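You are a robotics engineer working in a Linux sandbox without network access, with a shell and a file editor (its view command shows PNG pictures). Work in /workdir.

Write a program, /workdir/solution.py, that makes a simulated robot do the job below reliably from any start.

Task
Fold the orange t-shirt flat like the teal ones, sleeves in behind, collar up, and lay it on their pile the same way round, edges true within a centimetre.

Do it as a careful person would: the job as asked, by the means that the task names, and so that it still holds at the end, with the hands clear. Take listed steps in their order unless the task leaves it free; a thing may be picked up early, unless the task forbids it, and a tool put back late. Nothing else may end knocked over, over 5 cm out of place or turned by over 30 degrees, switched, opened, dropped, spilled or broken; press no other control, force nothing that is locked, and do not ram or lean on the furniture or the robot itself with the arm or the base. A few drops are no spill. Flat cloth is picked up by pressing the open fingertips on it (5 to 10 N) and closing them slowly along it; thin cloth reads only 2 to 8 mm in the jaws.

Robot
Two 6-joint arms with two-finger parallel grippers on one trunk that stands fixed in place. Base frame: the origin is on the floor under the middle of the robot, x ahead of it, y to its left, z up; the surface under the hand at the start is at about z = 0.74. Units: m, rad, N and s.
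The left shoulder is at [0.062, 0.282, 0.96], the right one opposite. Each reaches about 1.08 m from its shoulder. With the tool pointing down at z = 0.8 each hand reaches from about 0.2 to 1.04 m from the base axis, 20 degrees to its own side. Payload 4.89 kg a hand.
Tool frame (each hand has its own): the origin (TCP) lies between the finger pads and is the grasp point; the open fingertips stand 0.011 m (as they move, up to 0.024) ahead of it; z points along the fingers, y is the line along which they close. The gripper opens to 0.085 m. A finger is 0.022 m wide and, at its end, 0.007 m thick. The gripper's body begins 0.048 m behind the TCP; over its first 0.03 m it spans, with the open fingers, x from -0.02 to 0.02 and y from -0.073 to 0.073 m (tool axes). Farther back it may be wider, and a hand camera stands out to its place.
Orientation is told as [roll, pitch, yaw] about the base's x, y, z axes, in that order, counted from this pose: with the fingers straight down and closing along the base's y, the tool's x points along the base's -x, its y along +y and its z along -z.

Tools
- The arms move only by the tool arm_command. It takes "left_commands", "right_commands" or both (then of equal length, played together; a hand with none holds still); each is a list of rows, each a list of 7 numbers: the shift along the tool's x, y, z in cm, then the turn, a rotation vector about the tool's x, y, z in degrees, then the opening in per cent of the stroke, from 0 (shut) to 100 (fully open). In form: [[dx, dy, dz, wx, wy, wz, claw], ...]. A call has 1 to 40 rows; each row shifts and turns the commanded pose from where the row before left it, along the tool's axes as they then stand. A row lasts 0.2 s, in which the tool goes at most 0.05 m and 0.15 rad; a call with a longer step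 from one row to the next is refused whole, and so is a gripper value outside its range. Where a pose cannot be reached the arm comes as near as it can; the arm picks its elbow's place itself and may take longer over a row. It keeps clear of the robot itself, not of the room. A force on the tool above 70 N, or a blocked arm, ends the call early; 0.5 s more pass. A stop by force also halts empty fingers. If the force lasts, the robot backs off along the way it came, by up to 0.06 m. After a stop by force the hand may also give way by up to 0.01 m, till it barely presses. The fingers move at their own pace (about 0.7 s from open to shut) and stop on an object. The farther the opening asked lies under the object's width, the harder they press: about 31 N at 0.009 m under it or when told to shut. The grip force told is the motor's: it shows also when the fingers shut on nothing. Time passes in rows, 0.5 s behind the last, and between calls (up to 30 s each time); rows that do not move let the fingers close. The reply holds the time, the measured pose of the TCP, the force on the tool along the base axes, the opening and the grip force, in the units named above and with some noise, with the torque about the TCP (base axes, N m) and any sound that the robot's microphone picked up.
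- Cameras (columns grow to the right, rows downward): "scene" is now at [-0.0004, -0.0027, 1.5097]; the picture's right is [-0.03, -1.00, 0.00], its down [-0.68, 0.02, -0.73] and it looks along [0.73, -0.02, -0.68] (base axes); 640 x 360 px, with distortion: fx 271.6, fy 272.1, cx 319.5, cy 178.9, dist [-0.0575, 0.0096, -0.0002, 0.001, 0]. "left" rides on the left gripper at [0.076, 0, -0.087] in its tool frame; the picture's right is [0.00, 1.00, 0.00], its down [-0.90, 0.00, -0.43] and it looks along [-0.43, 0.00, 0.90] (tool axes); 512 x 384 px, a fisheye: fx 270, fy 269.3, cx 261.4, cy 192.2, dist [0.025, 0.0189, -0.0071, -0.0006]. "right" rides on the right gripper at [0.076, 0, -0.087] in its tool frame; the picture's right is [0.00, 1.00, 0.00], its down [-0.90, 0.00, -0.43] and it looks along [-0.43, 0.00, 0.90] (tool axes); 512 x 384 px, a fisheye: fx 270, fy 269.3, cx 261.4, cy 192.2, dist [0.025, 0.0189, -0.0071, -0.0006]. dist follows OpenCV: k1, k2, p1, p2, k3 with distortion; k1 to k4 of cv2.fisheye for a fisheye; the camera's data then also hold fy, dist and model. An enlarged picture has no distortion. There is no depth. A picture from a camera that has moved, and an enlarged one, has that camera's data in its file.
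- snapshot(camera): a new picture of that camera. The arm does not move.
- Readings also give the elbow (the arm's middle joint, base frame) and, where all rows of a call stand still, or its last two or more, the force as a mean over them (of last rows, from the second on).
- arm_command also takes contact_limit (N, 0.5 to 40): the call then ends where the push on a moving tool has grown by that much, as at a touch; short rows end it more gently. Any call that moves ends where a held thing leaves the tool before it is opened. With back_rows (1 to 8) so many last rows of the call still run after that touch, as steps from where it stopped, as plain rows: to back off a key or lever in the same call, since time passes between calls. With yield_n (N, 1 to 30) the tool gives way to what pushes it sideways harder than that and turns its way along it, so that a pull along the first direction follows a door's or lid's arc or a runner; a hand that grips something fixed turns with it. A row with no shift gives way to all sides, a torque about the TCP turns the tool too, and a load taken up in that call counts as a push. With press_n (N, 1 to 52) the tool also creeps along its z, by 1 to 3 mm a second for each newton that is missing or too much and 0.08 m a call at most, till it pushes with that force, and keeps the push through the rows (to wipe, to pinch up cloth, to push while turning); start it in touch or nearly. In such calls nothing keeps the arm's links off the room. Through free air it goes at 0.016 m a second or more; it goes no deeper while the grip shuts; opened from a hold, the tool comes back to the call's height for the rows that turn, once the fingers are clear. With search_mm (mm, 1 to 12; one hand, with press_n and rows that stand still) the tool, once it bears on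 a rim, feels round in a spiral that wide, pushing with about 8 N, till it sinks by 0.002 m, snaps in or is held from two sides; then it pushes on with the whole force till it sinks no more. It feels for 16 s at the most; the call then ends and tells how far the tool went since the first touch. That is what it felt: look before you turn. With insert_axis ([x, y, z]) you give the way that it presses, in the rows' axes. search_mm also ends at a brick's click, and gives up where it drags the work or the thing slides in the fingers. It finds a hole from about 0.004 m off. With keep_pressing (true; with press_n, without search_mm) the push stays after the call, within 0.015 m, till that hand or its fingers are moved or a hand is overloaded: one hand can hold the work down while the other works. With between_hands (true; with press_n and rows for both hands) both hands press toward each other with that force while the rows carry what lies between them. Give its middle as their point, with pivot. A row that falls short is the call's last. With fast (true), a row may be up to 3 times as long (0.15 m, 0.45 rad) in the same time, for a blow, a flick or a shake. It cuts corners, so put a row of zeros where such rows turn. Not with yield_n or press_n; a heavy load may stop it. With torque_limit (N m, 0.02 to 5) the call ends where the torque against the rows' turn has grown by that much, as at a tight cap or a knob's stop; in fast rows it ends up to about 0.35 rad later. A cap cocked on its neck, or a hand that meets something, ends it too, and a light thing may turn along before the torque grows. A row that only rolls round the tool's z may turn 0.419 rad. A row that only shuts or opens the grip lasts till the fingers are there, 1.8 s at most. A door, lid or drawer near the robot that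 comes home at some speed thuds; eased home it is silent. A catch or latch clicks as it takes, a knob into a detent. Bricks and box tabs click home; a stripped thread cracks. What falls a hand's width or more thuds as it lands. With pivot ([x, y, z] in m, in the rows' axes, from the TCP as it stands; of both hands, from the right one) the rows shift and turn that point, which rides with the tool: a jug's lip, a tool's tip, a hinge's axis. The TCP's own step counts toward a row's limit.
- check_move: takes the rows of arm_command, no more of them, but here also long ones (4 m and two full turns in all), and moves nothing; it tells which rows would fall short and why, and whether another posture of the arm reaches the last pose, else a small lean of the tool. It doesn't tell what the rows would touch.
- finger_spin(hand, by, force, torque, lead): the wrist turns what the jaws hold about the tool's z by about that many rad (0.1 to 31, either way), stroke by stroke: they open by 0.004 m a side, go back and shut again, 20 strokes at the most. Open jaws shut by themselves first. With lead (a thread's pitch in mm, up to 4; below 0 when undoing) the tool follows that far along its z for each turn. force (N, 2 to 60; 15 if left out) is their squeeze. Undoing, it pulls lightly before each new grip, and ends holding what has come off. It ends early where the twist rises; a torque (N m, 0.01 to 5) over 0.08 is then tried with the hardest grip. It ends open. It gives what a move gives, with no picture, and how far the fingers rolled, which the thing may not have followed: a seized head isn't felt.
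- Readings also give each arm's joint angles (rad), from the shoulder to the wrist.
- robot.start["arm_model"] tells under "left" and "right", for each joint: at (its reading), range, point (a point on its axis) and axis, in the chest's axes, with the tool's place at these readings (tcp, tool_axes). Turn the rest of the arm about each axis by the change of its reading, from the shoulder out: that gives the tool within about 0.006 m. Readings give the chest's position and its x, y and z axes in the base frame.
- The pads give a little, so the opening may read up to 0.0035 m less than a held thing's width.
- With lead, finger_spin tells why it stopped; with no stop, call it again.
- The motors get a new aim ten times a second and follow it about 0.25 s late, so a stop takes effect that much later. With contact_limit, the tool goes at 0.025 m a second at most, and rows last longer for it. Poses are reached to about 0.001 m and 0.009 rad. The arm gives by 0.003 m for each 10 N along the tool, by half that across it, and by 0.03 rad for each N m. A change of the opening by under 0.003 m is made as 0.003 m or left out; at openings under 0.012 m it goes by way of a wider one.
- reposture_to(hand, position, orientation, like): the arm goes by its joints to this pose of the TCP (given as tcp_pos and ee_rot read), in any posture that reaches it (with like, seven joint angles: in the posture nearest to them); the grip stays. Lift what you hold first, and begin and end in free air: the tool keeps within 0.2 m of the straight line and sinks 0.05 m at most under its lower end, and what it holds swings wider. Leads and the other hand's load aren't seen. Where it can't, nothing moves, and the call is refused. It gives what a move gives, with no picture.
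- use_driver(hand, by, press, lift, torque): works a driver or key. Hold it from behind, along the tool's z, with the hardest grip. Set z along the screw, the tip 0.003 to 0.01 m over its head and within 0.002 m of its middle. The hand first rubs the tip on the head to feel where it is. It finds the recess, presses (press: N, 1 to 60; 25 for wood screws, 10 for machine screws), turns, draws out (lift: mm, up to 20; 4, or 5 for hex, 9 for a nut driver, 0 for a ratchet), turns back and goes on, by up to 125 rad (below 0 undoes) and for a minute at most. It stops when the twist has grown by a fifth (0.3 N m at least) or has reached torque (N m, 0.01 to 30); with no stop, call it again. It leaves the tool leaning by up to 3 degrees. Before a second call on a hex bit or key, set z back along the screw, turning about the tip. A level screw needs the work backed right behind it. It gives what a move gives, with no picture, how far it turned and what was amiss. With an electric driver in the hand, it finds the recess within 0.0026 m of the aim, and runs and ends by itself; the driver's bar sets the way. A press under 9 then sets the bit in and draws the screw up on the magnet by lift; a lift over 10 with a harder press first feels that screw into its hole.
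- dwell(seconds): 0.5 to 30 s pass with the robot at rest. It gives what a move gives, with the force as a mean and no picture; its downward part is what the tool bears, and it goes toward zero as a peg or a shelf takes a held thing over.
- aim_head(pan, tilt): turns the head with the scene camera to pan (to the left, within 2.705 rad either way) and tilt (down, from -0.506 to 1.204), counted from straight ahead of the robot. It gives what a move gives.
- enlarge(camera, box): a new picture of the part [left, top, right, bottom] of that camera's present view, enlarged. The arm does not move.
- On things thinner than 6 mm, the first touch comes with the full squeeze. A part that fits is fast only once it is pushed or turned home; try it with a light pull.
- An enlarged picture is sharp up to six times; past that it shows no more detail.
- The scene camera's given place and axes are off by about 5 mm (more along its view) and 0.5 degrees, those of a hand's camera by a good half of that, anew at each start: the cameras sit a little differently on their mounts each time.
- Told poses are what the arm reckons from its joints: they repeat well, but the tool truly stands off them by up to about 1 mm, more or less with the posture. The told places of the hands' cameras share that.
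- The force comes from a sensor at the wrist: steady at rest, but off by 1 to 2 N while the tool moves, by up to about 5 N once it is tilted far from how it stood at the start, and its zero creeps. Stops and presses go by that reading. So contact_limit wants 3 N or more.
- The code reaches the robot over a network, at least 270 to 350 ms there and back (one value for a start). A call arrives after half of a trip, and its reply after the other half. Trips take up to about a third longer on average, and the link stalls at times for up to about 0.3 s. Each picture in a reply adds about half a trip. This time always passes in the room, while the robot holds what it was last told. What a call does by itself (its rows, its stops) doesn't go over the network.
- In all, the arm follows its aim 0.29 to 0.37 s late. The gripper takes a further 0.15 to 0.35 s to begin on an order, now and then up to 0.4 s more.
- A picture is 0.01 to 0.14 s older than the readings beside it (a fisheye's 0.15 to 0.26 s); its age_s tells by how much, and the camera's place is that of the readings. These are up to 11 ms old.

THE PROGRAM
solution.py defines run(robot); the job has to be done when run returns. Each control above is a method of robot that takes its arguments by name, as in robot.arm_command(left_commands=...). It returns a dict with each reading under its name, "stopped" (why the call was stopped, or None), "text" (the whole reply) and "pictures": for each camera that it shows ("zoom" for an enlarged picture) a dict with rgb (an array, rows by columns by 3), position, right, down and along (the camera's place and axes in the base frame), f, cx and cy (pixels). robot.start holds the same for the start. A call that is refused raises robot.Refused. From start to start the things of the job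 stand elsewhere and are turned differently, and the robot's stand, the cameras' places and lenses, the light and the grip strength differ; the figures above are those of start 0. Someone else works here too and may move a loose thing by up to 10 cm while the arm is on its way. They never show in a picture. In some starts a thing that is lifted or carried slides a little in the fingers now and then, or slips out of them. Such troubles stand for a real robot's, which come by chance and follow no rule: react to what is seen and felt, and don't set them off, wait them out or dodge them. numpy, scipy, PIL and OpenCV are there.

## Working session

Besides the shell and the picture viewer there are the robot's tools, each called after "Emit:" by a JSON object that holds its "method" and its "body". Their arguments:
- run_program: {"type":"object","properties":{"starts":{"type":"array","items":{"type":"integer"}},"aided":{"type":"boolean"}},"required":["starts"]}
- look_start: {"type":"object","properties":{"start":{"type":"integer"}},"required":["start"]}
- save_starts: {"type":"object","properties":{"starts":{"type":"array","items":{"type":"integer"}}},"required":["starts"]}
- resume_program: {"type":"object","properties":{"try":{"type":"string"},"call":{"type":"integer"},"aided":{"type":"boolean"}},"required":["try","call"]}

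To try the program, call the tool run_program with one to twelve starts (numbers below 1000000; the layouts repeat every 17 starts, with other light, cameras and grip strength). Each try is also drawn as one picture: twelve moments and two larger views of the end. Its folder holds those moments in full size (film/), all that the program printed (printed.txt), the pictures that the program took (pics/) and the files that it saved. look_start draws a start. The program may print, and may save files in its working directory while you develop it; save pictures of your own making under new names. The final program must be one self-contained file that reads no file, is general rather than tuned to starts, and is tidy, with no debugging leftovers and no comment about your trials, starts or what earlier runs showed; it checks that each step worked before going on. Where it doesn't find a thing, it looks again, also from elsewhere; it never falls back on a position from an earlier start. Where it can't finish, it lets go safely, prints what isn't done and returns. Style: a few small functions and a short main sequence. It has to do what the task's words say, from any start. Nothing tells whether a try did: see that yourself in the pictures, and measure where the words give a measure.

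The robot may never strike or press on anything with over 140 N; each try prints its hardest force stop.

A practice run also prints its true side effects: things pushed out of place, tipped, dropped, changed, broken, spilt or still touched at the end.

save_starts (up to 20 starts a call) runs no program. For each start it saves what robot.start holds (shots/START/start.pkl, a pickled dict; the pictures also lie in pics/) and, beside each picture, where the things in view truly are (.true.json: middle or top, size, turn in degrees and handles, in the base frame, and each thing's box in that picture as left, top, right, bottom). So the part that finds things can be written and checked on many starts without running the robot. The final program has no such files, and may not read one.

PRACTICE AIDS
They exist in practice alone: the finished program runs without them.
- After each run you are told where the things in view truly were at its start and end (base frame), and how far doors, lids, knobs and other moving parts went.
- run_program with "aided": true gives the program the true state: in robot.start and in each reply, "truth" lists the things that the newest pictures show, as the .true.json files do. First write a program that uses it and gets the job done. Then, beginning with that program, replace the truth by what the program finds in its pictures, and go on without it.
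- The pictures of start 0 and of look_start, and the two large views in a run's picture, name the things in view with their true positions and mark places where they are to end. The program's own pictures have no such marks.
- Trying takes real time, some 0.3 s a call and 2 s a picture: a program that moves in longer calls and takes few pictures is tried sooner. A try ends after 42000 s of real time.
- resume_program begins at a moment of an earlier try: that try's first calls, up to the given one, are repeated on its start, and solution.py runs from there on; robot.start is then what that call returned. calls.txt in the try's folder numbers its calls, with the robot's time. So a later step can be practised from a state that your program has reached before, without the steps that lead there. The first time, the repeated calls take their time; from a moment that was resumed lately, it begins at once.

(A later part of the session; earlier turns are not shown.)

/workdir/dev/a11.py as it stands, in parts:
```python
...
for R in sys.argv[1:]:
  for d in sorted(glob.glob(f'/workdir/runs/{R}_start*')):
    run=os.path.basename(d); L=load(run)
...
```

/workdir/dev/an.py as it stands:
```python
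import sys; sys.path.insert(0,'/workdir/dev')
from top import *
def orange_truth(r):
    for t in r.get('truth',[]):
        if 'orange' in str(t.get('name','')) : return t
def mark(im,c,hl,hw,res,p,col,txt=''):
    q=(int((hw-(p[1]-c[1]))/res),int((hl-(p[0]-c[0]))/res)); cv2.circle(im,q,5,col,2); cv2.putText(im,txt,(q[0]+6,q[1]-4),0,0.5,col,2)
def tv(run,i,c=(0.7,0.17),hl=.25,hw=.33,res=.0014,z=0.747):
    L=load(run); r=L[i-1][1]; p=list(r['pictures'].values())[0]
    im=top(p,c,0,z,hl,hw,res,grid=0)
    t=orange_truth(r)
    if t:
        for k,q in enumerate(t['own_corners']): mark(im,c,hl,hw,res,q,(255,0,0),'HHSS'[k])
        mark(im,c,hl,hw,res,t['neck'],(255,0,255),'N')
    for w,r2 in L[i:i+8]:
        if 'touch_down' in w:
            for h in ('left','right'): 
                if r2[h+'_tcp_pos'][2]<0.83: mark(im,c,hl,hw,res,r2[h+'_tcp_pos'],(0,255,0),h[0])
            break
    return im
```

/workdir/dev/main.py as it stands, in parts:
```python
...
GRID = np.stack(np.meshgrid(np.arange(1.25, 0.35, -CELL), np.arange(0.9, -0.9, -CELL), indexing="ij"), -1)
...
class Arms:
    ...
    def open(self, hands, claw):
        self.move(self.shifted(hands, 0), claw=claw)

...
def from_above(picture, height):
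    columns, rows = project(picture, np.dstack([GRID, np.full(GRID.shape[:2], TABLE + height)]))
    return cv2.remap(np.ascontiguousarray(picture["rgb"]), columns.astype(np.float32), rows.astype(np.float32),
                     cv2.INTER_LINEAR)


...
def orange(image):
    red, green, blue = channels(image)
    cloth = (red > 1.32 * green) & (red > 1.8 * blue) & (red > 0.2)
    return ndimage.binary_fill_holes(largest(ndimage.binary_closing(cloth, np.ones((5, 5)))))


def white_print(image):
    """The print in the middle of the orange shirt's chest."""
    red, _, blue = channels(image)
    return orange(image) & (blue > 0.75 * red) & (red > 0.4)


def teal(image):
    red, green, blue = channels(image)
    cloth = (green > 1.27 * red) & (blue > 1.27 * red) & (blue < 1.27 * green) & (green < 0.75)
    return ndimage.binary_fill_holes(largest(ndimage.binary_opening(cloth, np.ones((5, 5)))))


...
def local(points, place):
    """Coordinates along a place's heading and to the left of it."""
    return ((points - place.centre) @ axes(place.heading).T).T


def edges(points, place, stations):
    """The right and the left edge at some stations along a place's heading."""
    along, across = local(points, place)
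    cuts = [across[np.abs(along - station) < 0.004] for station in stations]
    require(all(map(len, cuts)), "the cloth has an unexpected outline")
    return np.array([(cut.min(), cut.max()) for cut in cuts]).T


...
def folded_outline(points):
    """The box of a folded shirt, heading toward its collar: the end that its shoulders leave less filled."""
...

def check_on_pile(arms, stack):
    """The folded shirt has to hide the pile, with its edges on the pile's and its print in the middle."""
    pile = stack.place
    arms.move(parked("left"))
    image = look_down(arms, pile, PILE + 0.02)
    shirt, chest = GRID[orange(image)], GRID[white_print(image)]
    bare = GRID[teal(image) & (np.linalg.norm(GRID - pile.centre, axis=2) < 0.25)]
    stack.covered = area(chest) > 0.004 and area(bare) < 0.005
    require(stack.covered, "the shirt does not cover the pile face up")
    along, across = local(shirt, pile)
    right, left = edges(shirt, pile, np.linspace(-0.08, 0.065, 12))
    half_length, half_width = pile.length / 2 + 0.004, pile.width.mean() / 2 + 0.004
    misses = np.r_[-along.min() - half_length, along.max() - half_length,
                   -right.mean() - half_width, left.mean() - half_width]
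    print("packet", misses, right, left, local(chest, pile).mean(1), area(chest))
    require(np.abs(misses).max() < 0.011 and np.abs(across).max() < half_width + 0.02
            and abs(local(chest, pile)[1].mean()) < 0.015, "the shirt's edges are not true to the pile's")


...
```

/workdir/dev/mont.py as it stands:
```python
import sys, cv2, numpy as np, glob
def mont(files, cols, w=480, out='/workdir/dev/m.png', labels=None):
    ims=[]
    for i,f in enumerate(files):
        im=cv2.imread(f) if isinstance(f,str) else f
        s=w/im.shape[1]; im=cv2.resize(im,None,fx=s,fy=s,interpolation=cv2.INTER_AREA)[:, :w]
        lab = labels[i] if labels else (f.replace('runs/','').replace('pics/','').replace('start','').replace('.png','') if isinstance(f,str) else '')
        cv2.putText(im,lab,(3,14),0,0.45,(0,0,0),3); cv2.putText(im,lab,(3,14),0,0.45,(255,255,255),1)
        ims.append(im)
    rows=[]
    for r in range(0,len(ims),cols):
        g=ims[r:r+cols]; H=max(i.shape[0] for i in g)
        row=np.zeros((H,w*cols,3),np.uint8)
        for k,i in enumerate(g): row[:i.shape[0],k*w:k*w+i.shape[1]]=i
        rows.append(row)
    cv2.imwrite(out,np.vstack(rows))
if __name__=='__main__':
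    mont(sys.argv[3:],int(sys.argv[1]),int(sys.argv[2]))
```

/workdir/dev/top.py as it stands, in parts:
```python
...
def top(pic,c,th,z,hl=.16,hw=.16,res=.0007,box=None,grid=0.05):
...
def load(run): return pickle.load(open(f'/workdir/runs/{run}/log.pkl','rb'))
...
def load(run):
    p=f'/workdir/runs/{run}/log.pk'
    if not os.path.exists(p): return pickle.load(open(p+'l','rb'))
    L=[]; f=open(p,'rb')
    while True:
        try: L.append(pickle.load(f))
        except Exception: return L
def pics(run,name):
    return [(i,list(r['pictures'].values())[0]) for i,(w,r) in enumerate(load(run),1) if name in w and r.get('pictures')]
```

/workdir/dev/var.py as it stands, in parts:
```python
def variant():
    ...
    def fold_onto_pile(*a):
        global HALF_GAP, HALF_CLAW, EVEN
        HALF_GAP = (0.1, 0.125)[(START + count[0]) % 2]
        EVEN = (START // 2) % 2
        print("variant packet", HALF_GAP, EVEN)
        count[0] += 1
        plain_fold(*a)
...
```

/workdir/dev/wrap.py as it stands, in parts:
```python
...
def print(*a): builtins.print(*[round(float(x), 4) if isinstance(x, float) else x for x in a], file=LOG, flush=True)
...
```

```bash
cd /workdir; cat > dev/a6.py <<'E'
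import sys,glob,re; sys.path.insert(0,'/workdir/dev')
from an import *
import main as S
from scipy.spatial.transform import Rotation
ims=[];labs=[]
for R in sys.argv[1:]:
  for d in sorted(glob.glob(f'/workdir/runs/{R}_start*')):
    run=os.path.basename(d); L=load(run); V=[l.split()[2:] for l in open(d+'/log.txt') if l.startswith('variant packet')]
    for n,(i,p) in enumerate(pics(run,'check_on_pile')):
        j,q=[x for x in pics(run,'locate') if x[0]<i][-1]
        pile=S.folded_outline(S.GRID[S.teal(S.from_above(q,0.032))])
        im=S.from_above(p,0.06); sh=S.GRID[S.orange(im)]; ch=S.GRID[S.white_print(im)]
        a,c=S.local(sh,pile); r,l=S.edges(sh,pile,np.linspace(-0.095,0.075,4))
        t=orange_truth(L[i-1][1]); cc=np.array(t['own_corners']+[t['neck']]); loc=S.local(cc[:,:2],pile).T*1e3
        v=' '.join(V[n]) if V else ''
        print(run[9:],f'{i:3d} {v:8s}',(np.array([a.min(),a.max()])*1e3).round(),'L',(l*1e3).round(),'R',(r*1e3).round(),'hem',loc[0].round(),loc[1].round(),'N',loc[4].round())
        ims.append(top(p,pile.centre,pile.heading,0.742+0.06,.15,.15,.00075,box=(.229,.189),grid=0)); labs.append(f'{run[9:]} {i} {v}')
mont(ims,6,320,labels=labs); print(len(ims))
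E
python3 dev/a6.py 024
```

```text
67  79 0.125 1  [-108.  114.] L [84. 86. 95. 87.] R [-88. -94. -97. -87.] hem [57. 63.] [ 48. -77.] N [103.  10.]
67 215 0.1 1    [-103.  107.] L [82. 85. 89. 95.] R [ -82.  -91. -101. -109.] hem [89. 64.] [ 80. -46.] N [94.  7.]
68  79 0.1 0    [-118.  112.] L [83. 92. 97. 96.] R [-87. -92. -97. -98.] hem [64. 65.] [ 49. -46.] N [105.  -2.]
69  99 0.125 0  [-110.  107.] L [ 86.  89. 100.  93.] R [ -92.  -97. -100.  -95.] hem [82. 57.] [ 55. -63.] N [95. 16.]
70  79 0.1 1    [-115.  114.] L [85. 90. 96. 85.] R [ -85.  -92. -102. -107.] hem [56. 54.] [ 44. -49.] N [104.   9.]
70 157 0.125 1  [-112.  114.] L [ 90.  93. 103.  95.] R [ -90.  -99. -103.  -85.] hem [62. 31.] [ 62. -11.] N [107.  -2.]
71  78 0.125 1  [-111.  115.] L [84. 89. 93. 96.] R [-88. -91. -99. -96.] hem [54. 61.] [ 37. -58.] N [104.  24.]
73  79 0.125 0  [-112.  110.] L [89. 90. 98. 99.] R [-85. -90. -98. -93.] hem [54. 54.] [ 48. -68.] N [101.   0.]
73 162 0.1 0    [-118.  114.] L [91. 87. 92. 91.] R [ -93. -101. -108. -112.] hem [61. 24.] [ 44. -70.] N [106.  -5.]
74  79 0.1 1    [-116.  114.] L [85. 85. 95. 94.] R [-89. -93. -99. -98.] hem [58. 35.] [ 67. -64.] N [103.  10.]
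74 157 0.125 1  [-112.  116.] L [83. 81. 90. 94.] R [ -84.  -89.  -96. -100.] hem [56. 35.] [ 75. -51.] N [110.  -5.]
75 148 0.125 1  [-116.  108.] L [83. 87. 97. 92.] R [-85. -89. -93. -90.] hem [48. 42.] [ 31. -67.] N [101.  13.]
76  79 0.1 0    [-112.  114.] L [86. 86. 92. 96.] R [ -88.  -90. -100. -100.] hem [79. 25.] [ 57. -60.] N [106.   4.]
76 157 0.125 0  [-109.  114.] L [83. 83. 89. 93.] R [ -91.  -99. -109. -107.] hem [64. 31.] [  63. -101.] N [107.   7.]
77  79 0.125 0  [-114.  105.] L [82. 86. 89. 87.] R [ -90.  -99. -105. -105.] hem [51. 20.] [ 52. -75.] N [99.  4.]
77 157 0.1 0    [-120.  109.] L [86. 85. 91. 84.] R [-87. -91. -97. -96.] hem [43. 34.] [ 43. -56.] N [103.   1.]
16
```

View /workdir/dev/m.png

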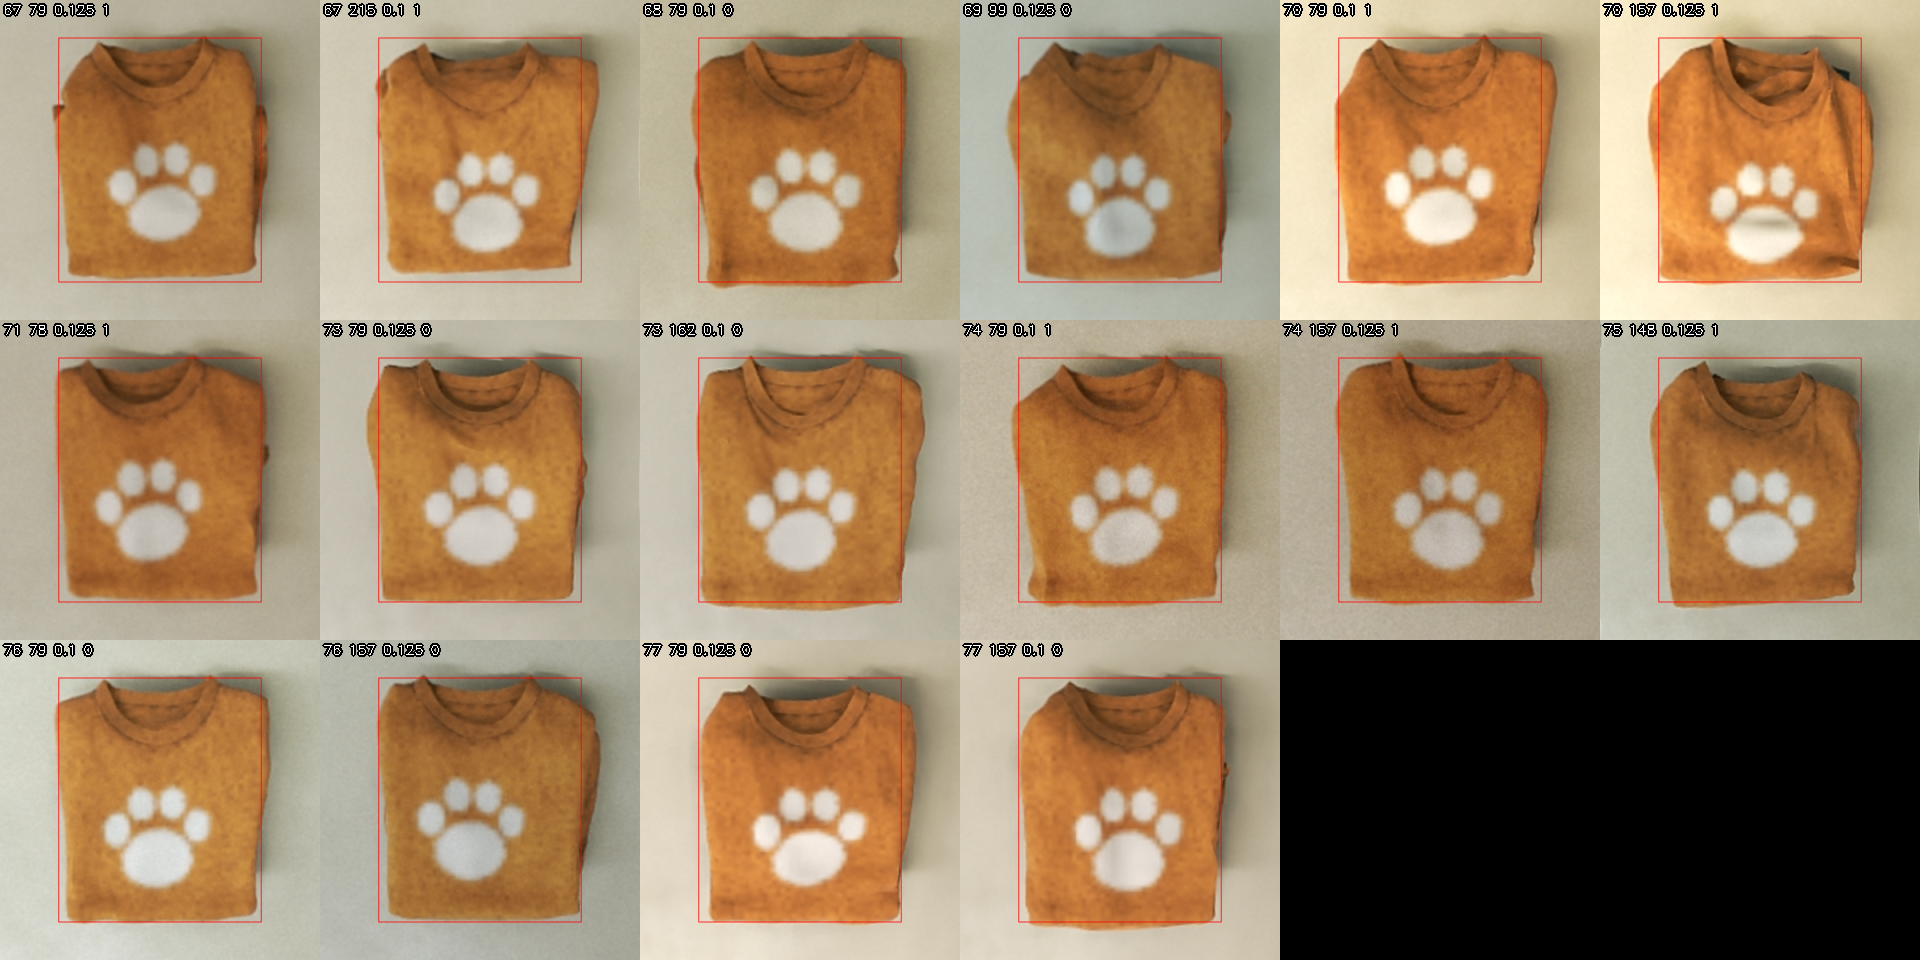

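```bash
cd /workdir; cat > dev/a4.py <<'E'
import sys,glob,re; sys.path.insert(0,'/workdir/dev')
from an import *
R=sys.argv[1]
ims=[];labs=[]
for s in sys.argv[2:]:
    s,_,lo=s.partition(':'); lo=int(lo or 0)
    run=f'{R}_start{s}'; L=load(run)
    for i,(w,r) in enumerate(L,1):
        if i>=lo and r.get('pictures') and any(k in w for k in ('_end/search','take_shoulder')):
            g=''
            for w2,r2 in L[i-1:i+7]:
                if 'spread_diagonally/pull_taut' in w2: g=f"g{np.linalg.norm(np.array(r2['left_tcp_pos'])-r2['right_tcp_pos']):.3f} w{r2['left_gripper_width']*1e3:.0f},{r2['right_gripper_width']*1e3:.0f}"
            ims.append(tv(run,i,c=(0.66,0.15),hl=.23,hw=.38,res=.0019)); labs.append(f'{s} {i} {g}')
mont(ims,5,400,labels=labs); print(len(ims))
E
python3 dev/a4.py 024 66 72
```

```text
34
```

View /workdir/dev/m.png

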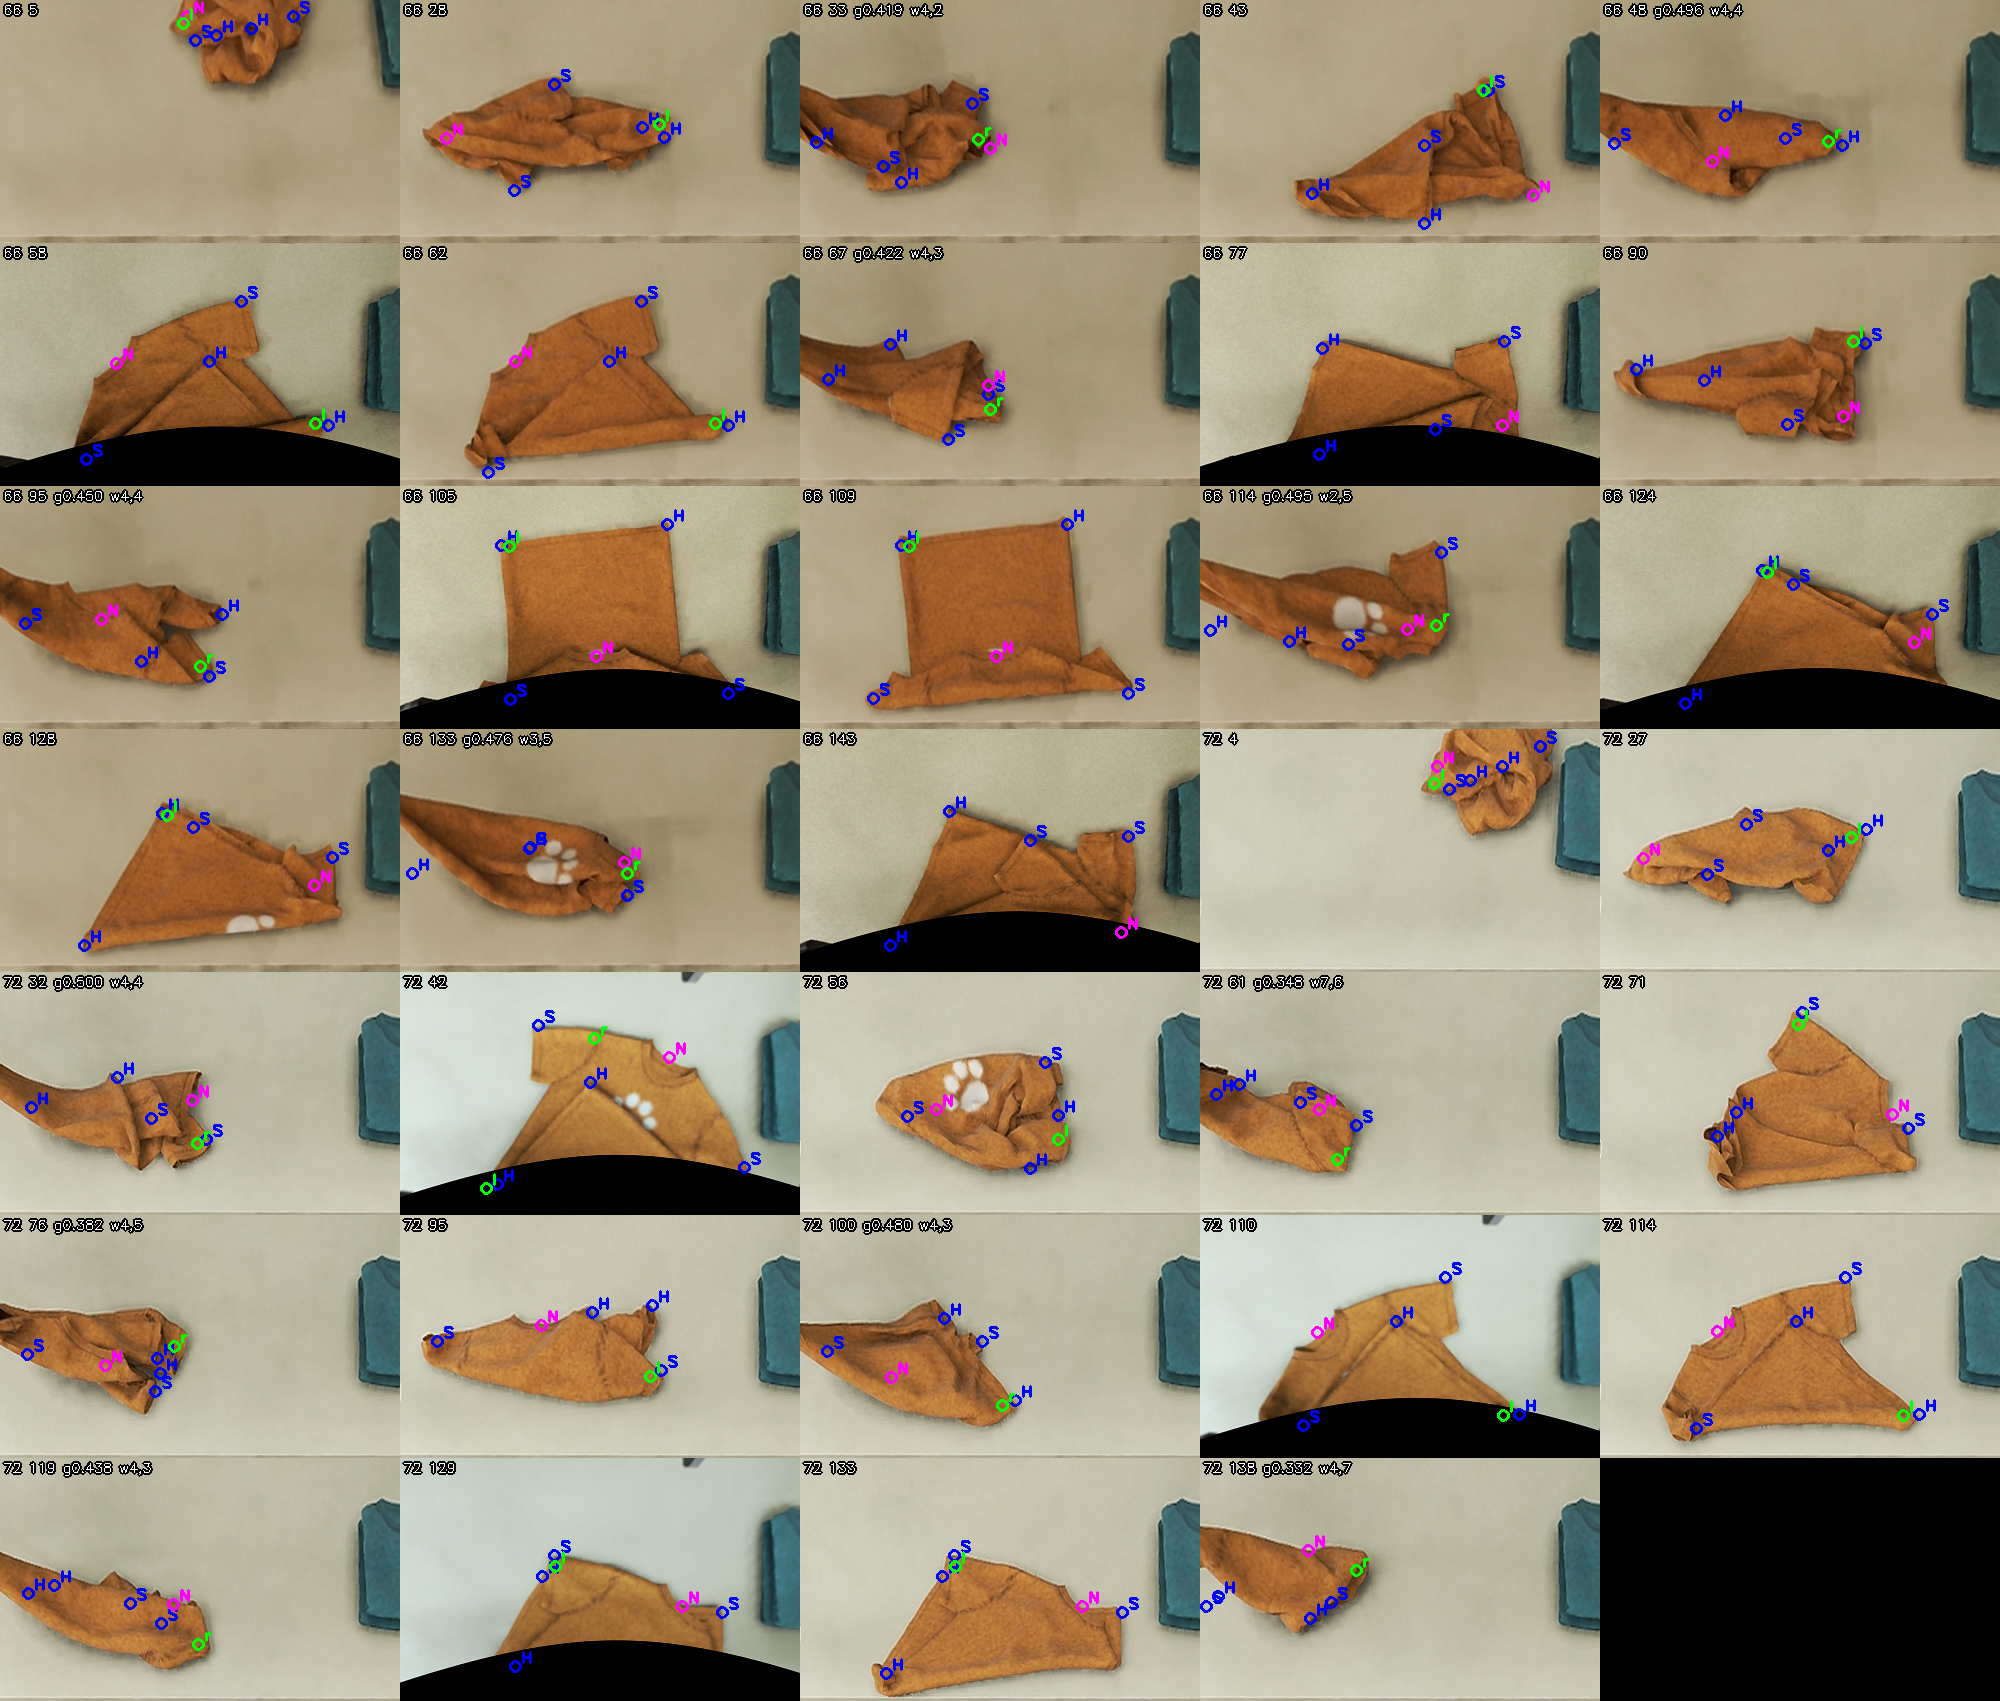

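```bash
cd /workdir; cat > /tmp/t2.py <<'E'
import sys,glob; sys.path.insert(0,'/workdir/dev')
from an import *
import main as S
ims=[];labs=[]
C=(0.68,0.14);hl=.22;hw=.33;res=.002
for R in ('023','024'):
  for d in sorted(glob.glob(f'/workdir/runs/{R}_start*')):
    run=os.path.basename(d); L=load(run)
    ks=[i for i,(w,r) in enumerate(L,1) if 'spread_diagonally/pull_taut' in w]
    for k in ks:
        r=L[k-1][1]; g=np.linalg.norm(np.array(r['left_tcp_pos'])-r['right_tcp_pos'])
        nx=[i for i,(w,q) in enumerate(L,1) if k<i<=k+10 and q.get('pictures')]
        if not nx: continue
        if 'take_shoulder' in L[nx[0]-1][0] and 'take_shoulder/pinch' in L[nx[0]][0]: continue
        i=[j for j in nx if 'search' in L[j-1][0]] or nx; i=i[0]
        if any('trail' in L[j][0] for j in range(k,i)): i=nx[0]
        p=list(L[i-1][1]['pictures'].values())[0]
        pts=S.GRID[S.orange(S.from_above(p,0.005))]; pts=pts[pts[:,0]>0.54]
        im=top(p,C,0,0.747,hl,hw,res,grid=0); t=orange_truth(L[i-1][1])
        for n,q in zip('HHSSN',t['own_corners']+[t['neck']]): mark(im,C,hl,hw,res,q,(255,0,0),n)
        for sd,col in ((1,(0,200,0)),(-1,(0,0,255))):
            if len(pts): mark(im,C,hl,hw,res,pts[np.argmax(pts@(1,sd))],col)
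        ims.append(im); labs.append(f"{run[9:]} {i} g{g:.2f} w{r['left_gripper_width']*1e3:.0f},{r['right_gripper_width']*1e3:.0f}")
mont(ims,6,330,labels=labs); print(len(ims))
E
python3 /tmp/t2.py; grep -B4 -m1 "holds no cloth" runs/024_start72/log.txt | cut -c1-230;  grep -B3 -m1 "holds no cloth" runs/024_start69/log.txt | cut -c1-230; grep -B3 -m1 "^open_shirt: stopped" runs/024_start71/log.txt | cut -c1-230; python3 - <<'E'
import pickle,glob
s=pickle.load(open(sorted(glob.glob('/workdir/shots/*/start.pkl'))[0],'rb'))
m=s['arm_model']['right']; print(type(m), [j['range'] for j in (m['joints'] if isinstance(m,dict) and 'joints' in m else m)] if 1 else 0)
E
```

```text
28
[45] arm_ take_shoulder/pinch w2942 t=111.8 r:[0.7637, 0.162, 0.7664][0.007, -0.062, -0.016] F[-0.5, 1.0, 7.3] 4.0 
[46] arm_ open_shirt/lay_flat w3086 t=115.5 l:[0.6204, 0.2946, 1.2222][0.002, 0.005, -1.571] F[-0.2, 0.1, -0.4] 4.0 r:[0.6198, 0.0078, 1.2203][0.002, -0.007, -1.573] F[0.0, 1.2, -0.8] 3.6 
[47] arm_ lay_flat/pull_taut w3182 t=118.5 l:[0.6203, 0.3415, 1.2225][0.004, 0.003, -1.571] F[0.2, -0.1, 0.3] 2.0 r:[0.6196, -0.0383, 1.2196][0.002, -0.007, -1.571] F[0.0, 0.5, -0.4] 3.6 stopped in row 8 (left hand): the held thin
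[48] arm_ open_shirt/lay_flat w3367 t=123.6 l:[0.9293, 0.3346, 0.7775][-0.004, 0.002, -1.571] F[0.1, -0.3, -0.7] 0.0 r:[0.9259, -0.037, 0.7769][0.181, 0.082, -1.566] F[-0.6, 0.1, 0.8] 3.6 
open_shirt: the left hand holds no cloth
[147] arm_ take/pinch w11107 t=439.7 l:[0.7585, 0.0857, 0.7765][-0.004, 0.0, -0.325] F[0.5, 0.4, 0.1] 38.0 
[148] arm_ pinch/touch_down w11146 t=441.4 l:[0.7585, 0.0857, 0.7651][-0.005, 0.002, -0.325] F[0.4, 0.8, 2.6] 38.0 stopped in row 4 (left hand): the force on the tool changed by as much as was asked; the commanded pose now li
[149] arm_ take/pinch w11211 t=444.1 l:[0.7586, 0.0853, 0.7661][-0.005, -0.007, -0.325] F[1.2, -0.6, 6.3] 0.0 
open_shirt: the left hand holds no cloth
[146] arm_ pinch/touch_down w11781 t=442.1 r:[0.6751, 0.265, 0.7658][0.004, -0.101, 0.211] F[0.0, 0.6, 2.2] 38.4 stopped in row 4 (right hand): the force on the tool changed by as much as was asked; the commanded pose now l
[147] arm_ take_shoulder/pinch w12029 t=449.9 r:[0.6756, 0.2653, 0.7669][0.004, -0.105, 0.213] F[-0.7, -0.4, 7.5] 4.4 
[148] arm_ open_shirt/lay_flat w12141 t=454.1 l:[0.6203, 0.2954, 1.2228][-0.002, 0.0, -1.571] F[0.4, -0.2, -0.5] 4.4 r:[0.6208, 0.0065, 1.2208][-0.007, -0.004, -1.571] F[0.2, 0.7, -0.7] 1.5 stopped in row 15 (right hand): the held
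open_shirt: stopped in row 15 (right hand): the held thing left the tool; the commanded pose is now the measured oneTraceback (most recent call last):
  File "<stdin>", line 3, in <module>
TypeError: string indices must be integers, not 'str'
```

View /workdir/dev/m.png

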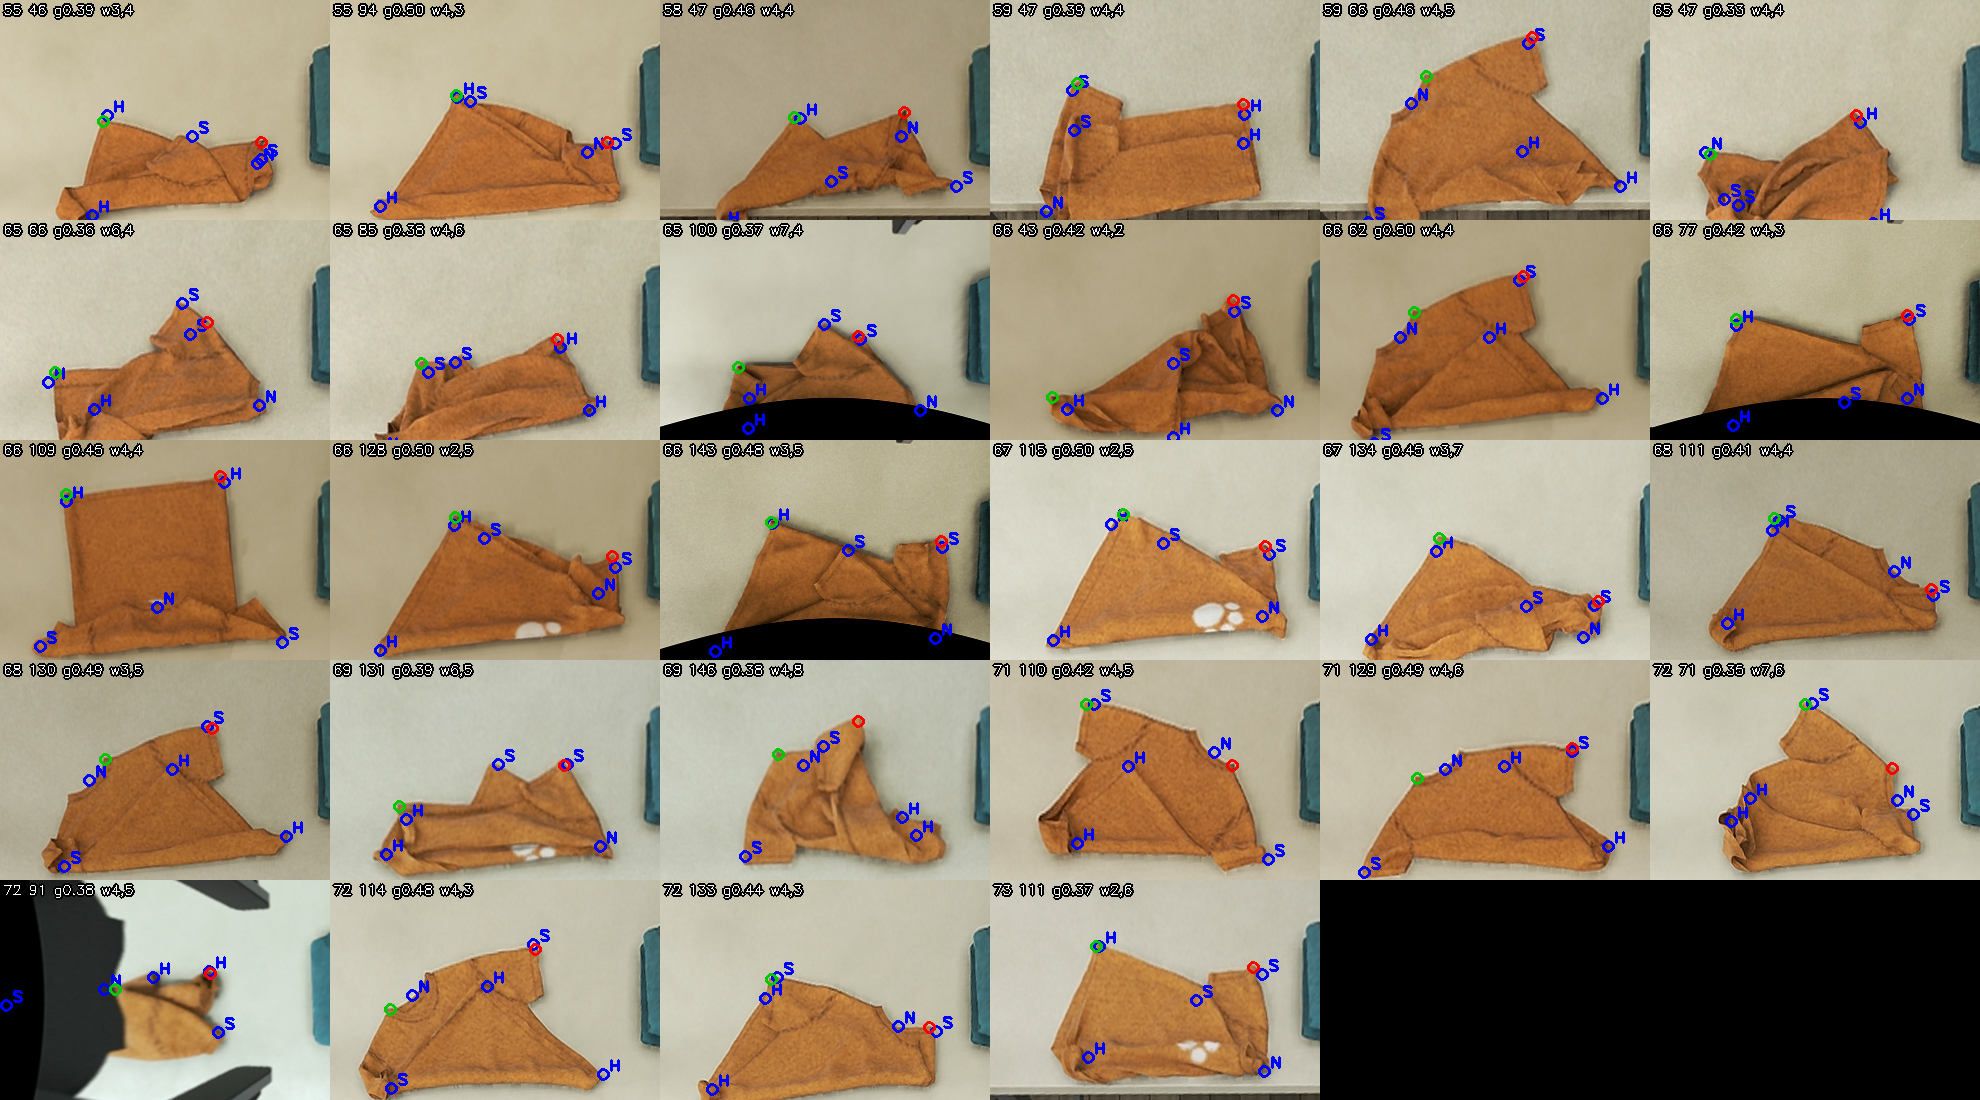

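```bash
cd /workdir; python3 - <<'E'
import pickle,glob
s=pickle.load(open(sorted(glob.glob('/workdir/shots/*/start.pkl'))[0],'rb'))
m=s['arm_model']['right']; print({k:(v if k in('range','at') else '..') for k,v in m.items()} if isinstance(m,dict) else m)
for k,v in m.items():
    if isinstance(v,list) and v and isinstance(v[0],dict): print([j.get('range') for j in v])
    elif isinstance(v,dict): print(k,v.get('range'))
import sys; sys.path.insert(0,'dev')
from top import *
for d in sorted(glob.glob('runs/02[0-4]*')):
    L=load(d[5:])
    for i,(w,r) in enumerate(L):
        if 'held thing' in str(r.get('stopped')):
            print(d[5:],i+1,w,r['stopped'][:45],[(round(q['left_gripper_width']*1e3,1),round(q['right_gripper_width']*1e3,1)) for _,q in L[i-1:i+2] if 'left_gripper_width' in q])
E
```

```text
{'at': [0.0007, 0.01274, 0.0, 1.73556, 1.74865, 1.57115, 0.00157], 'range': [[-2.96706, 2.96706], [-1.65806, 1.95477], [0.0, 0.0], [0.03491, 2.86234], [-1.15192, 4.76475], [-2.96706, 2.96706], [-3.05433, 3.05433]], 'point': '..', 'axis': '..', 'slides': '..', 'tcp': '..', 'tool_axes': '..'}
020_start17 77 arm_ run/slide_pile stopped in row 2 (right hand): the held thing [(85.3, 86.7), (85.3, 85.3)]
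020_start19 32 arm_ lay_flat/pull_taut stopped in row 3 (right hand): the held thing [(4.4, 4.0), (4.0, 0.0)]
020_start22 32 arm_ lay_flat/pull_taut stopped in row 3 (right hand): the held thing [(2.0, 4.0), (2.0, 0.0)]
020_start24 77 arm_ run/slide_pile stopped in row 2 (right hand): the held thing [(85.0, 87.0), (85.0, 85.0)]
020_start27 77 arm_ run/slide_pile stopped in row 2 (right hand): the held thing [(85.1, 86.5), (85.1, 85.1)]
020_start29 32 arm_ lay_flat/pull_taut stopped in row 5 (left hand): the held thing  [(4.8, 2.4), (0.0, 2.4)]
020_start33 77 arm_ run/slide_pile stopped in row 2 (right hand): the held thing [(85.1, 86.4), (85.1, 85.1)]
022_start48 45 arm_ fold_and_stack/lay_flat stopped in row 13 (right hand): the held thin [(3.1, 3.6), (2.1, 0.0), (2.1, 51.5)]
023_start59 127 arm_ bring/slide stopped in row 3 (right hand): the held thing [(18.5, 86.7), (18.5, 85.3), (18.5, 85.3)]
023_start60 89 arm_ bring/slide stopped in row 3 (right hand): the held thing [(19.2, 86.4), (19.2, 84.9), (19.2, 84.9)]
024_start71 148 arm_ open_shirt/lay_flat stopped in row 15 (right hand): the held thin [(4.4, 4.4), (4.4, 1.5), (4.4, 51.7)]
024_start72 47 arm_ lay_flat/pull_taut stopped in row 8 (left hand): the held thing  [(4.0, 3.6), (2.0, 3.6), (0.0, 3.6)]
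024_start74 167 arm_ bring/slide stopped in row 3 (right hand): the held thing [(19.3, 86.5), (19.3, 85.1), (19.3, 85.1)]
024_start77 167 arm_ bring/slide stopped in row 3 (right hand): the held thing [(18.4, 86.9), (18.4, 85.2), (18.4, 85.2)]
```

```bash
cd /workdir; sed -n '/^# -* opening the heap/,$p' dev/main.py | head -175; grep -c "" dev/main.py
```

```text
# ---------------------------------------------------------------- opening the heap

def far_end(arms, direction):
    """A place just inside the end of the shirt that lies farthest in a direction, heading inward."""
    points = search(arms, orange, 0.005)
    end = points[np.argmax(points @ direction)]
    spot = points[np.linalg.norm(points - end, axis=1) < 0.04].mean(0)
    return Place(spot, angle_of(spot - end))


def take(arms, hand, place, clearance=0.011):
    frame = down(nearest(place.heading, GRIP_YAW[hand]))
    arms.pinch(pose(hand, over(place.centre, 0), frame), press=7, clearance=clearance)


def trail(arms, hand, start, hang, end, height):
    """Hang the shirt from one hand and lay it out to the left: its lowest corner is left as the tail."""
    way = ((start, hang), (start + 0.03, hang - 0.08), (end, height))
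    arms.move(pose(hand, arms.tip(hand) + [0, 0, 0.1], down(arms.yaw(hand))),
              *[pose(hand, over((0.62, y), z), down(GRIP_YAW[hand])) for y, z in way])


def lay_down(arms):
    """Lay the shirt out in the middle of the table if a hand holds it, and park both hands."""
    for hand in arms.holding()[:1]:
        arms.park(*set(HANDS) - {hand})
        trail(arms, hand, MIDDLE - 0.15, 0.505, MIDDLE + (0.3 if hand == "left" else 0.2), 0.055)
    arms.park(*HANDS)


def lay_out(arms):
    """Turn a heap, or whatever a failed step has left, into a trail. Returns the direction of its tail."""
    if not arms.holding():
        arms.park(*HANDS)
        end = far_end(arms, (-0.2, 1))
        take(arms, "left" if end.centre[1] > -0.08 else "right", end, clearance=0.08)
    lay_down(arms)
    return 0, -1


def take_corner(arms, direction):
    """Put a corner into the left hand. With no direction known it keeps its hold, or takes the tail of a new trail."""
    if direction or "left" not in arms.holding():
        direction = direction or lay_out(arms)
        arms.park(*HANDS)
        take(arms, "left", far_end(arms, direction))
    arms.park("right")


def spread_diagonally(arms):
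    """Take the corner opposite the held one, pull the shirt taut, and lay it out beyond the hands."""
    trail(arms, "left", MIDDLE - 0.23, 0.635, MIDDLE + 0.35, 0.135)
    take(arms, "right", far_end(arms, (-0.25, -1)))
    place, yaws = Place(np.array([0, MIDDLE - 0.03]), 0), [arms.yaw(hand) for hand in HANDS]
    arms.move(span(place, min(arms.gap(), 0.39), 0.62, 0.435, yaws=yaws))
    gap = arms.pull_taut(0.5)
    arms.move(span(place, gap, 0.88, 0.33, yaws=yaws), span(place, gap, 0.53, 0.035, yaws=yaws))
    require(gap > 0.41, "the hands did not hold opposite corners", corner=(1, 0.1))


def take_shoulder(arms):
    """The left hand should now hold a hem corner. The right trades its sleeve for the shoulder above that corner."""
    arms.let_go(["right"])
    arms.claw["right"] = 100
    arms.move(view("right", (0.7, MIDDLE), 0.36) | arms.shifted(["left"], [-0.05, 0, 0.02]))
    points = GRID[orange(from_above(arms.photo("right"), 0.005))]
    require(area(points) > 0.01, "the shirt does not lie open", corner=(1, 0.1))
    require(not free_shoulder(points, -1), "the hem corner was in the right hand", corner=(-0.3, -1))
    shoulder = free_shoulder(points, 1)
    require(shoulder, "the hands did not hold a hem corner and the opposite sleeve", corner=(1, 0.3))
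    outward = axes(shoulder.heading)[0]     # leaning this way keeps both fingertips on the cloth
    arms.pinch(pose("right", over(shoulder.centre - 0.014 * outward, 0), down(shoulder.heading), outward=outward),
               press=7)


def lay_flat(arms):
    """Hang the shirt by one side and lay it down away from the robot."""
    place = Place(np.array([0.74, MIDDLE]), 0)
    arms.move(arms.shifted(HANDS, [0, 0, 0.08]), span(place, 0.29, -0.12, 0.458))
    gap = arms.pull_taut(0.38)
    stages = ((-0.2, 0.428), (-0.18, 0.378), (-0.01, 0.198), (0.15, 0.058), (0.19, 0.013))
    arms.move(*[span(place, gap, *stage) for stage in stages], speed=0.2)
    arms.let_go(HANDS)


def grip_line(arms):
    """Where to take the laid shirt: along its near fold line if it is flat and face up, else along its near seam.

    Returns the line's middle, its length, and whether the shirt is ready to be folded.
    """
    arms.move(view("left", (0.74, MIDDLE), 0.5) | parked("right"), claw=100)
    image = from_above(arms.photo("left"), 0.005)
    shirt, chest = GRID[orange(image)], GRID[white_print(image)]
    require(area(shirt) > 0.09, "the shirt does not lie spread out", corner=(0.5, 1))
    seam, stations = Place(shirt.mean(0), -QUARTER), np.linspace(-0.175, -0.03, 12)
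    for _ in range(2):
        slope, offset = np.polyfit(stations, edges(shirt, seam, stations)[0], 1)
        seam = Place(seam.centre + offset * axes(seam.heading)[1], seam.heading + np.arctan(slope))
    along, across = local(shirt, seam)
    middle = local(chest, seam)[1].mean() if area(chest) > 0.003 else 0
    fold, side = (along[np.abs(across - inset) < 0.005] for inset in (middle - 0.08, 0.02))
    print("flat", seam, middle, edges(shirt, seam, stations).mean(1), across.min(), len(fold) and np.ptp(fold), np.ptp(side), area(shirt))
    require(across.min() < -0.05 and np.ptp(side) > 0.33, "the near side does not lie spread out", corner=(0.5, 1))
    ready = (abs(middle - 0.15) < 0.02 and edges(shirt, seam, stations)[1].mean() > middle + 0.105
             and abs(np.ptp(fold) - 0.4) < 0.02 and abs(seam.heading + QUARTER) < 0.14)
    line, inset = (fold, middle - 0.08) if ready else (side, 0.02)
    centre = seam.centre + np.array([(line.min() + line.max()) / 2 - 0.001, inset]) @ axes(seam.heading)
    return Place(centre, seam.heading + QUARTER), np.ptp(line) - 0.026, ready


def open_shirt(arms, corner):
    """Go from corner to corner till the shirt lies flat, face up, collar to the right, and pinch its fold line."""
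    for _ in range(ROUNDS):
        try:
            take_corner(arms, corner)
            spread_diagonally(arms)
            take_shoulder(arms)
            for _ in range(4):      # each further lay turns the shirt over and smooths it
                lay_flat(arms)
                line, gap, ready = grip_line(arms)
                arms.pinch(span(line, gap, 0, 0), press=9)
                if ready:
                    return line, gap
            raise Trouble("the shirt does not come to lie flat and face up")
        except Trouble as trouble:
            print(f"open_shirt: {trouble}")
            corner = trouble.corner
    raise Trouble("the shirt does not come open")


# ---------------------------------------------------------------- folding

def fold_sides(arms, line, gap):
    """Lift the shirt by one fold line, so that this side falls behind, and lay it down over its other side."""
    arms.move(*[span(line, gap, *stage) for stage in ((0, 0.06), (0.02, 0.25), (0.02, 0.39))])
    gap = arms.pull_taut(gap + 0.05)
    place = Place(np.array([0.705, MIDDLE + 0.04]), np.pi / 4)
    arms.move(span(place, gap, -0.1, 0.36))
    stages = ((-0.08, 0.331), (0.085, 0.166), (0.016, 0.129, 0.15), (-0.046, 0.061, 0.35), (-0.086, 0.014, 0.5))
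    arms.move(*[span(place, gap, *stage) for stage in stages], speed=0.15)
    arms.open(HANDS, 20)
    arms.move(span(place, gap, -0.121, 0.035, 0.5), span(place, gap, -0.138, 0.12, 0.5), speed=0.2)
    return Place(place.centre, place.heading - QUARTER)


def measure_strip(arms, place):
    arms.move(parked("left"))
    image = look_down(arms, place, 0.012)
    strip, chest = outline(GRID[orange(image)], place.heading), GRID[white_print(image)]
    print("strip", local(chest, strip).mean(1), area(chest), strip)
    require(abs(strip.length - 0.425) < 0.025 and np.all(np.abs(strip.width - 0.168) < 0.025)
            and area(chest) > 0.004 and abs(local(chest, strip)[1].mean()) < 0.015, "the sides are not folded neatly")
    return strip


def fold_onto_pile(arms, strip, pile):
    """Lift the strip across its middle and lay it, collar half on top, from the pile's far edge to its near edge."""
    fold = Place(strip.centre + (strip.length / 2 - 0.225) * axes(strip.heading)[0], strip.heading)
    goal = Place(pile.centre - 0.003 * axes(pile.heading)[1], pile.heading + 0.015)     # the sides spread unevenly

    def hands(place, ahead, height, lean=0.0, gap=HALF_GAP + 0.005):
        return span(place, gap, ahead, height, lean, splay=0.28, yaws=(-QUARTER, QUARTER))

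    arms.move(hands(fold, 0, 0.16, gap=0.24), claw=HALF_CLAW)
    arms.pinch(hands(fold, 0, 0, gap=HALF_GAP), claw=HALF_CLAW, press=9)
    stages = ((0.01, 0.02), (0.11, 0.11), (0.16, 0.19), (0.16, 0.29, 0.14 * EVEN))
    arms.move(*[hands(fold, *stage) for stage in stages], speed=0.2)
    start, end = fold.centre + 0.16 * axes(fold.heading)[0], goal.centre + 0.125 * axes(goal.heading)[0]
    arms.move(*[hands(Place(start + share * (end - start), fold.heading + share * (goal.heading - fold.heading)),
                      0, 0.29, (0.14 + 0.3 * share) * EVEN) for share in (1 / 3, 2 / 3, 1)], speed=0.15)
    stages = ((0.12, 0.225, 0.35 * EVEN), (0.01, 0.112, 0.35), (-0.095, 0.018, 0.65))
    arms.move(*[hands(goal, ahead, PILE + height, lean) for ahead, height, lean in stages], speed=0.15)
    arms.open(HANDS, 22)
    arms.move(hands(goal, -0.135, PILE + 0.04, 0.65), hands(goal, -0.16, PILE + 0.12, 0.65, gap=0.2), speed=0.2)

651
```

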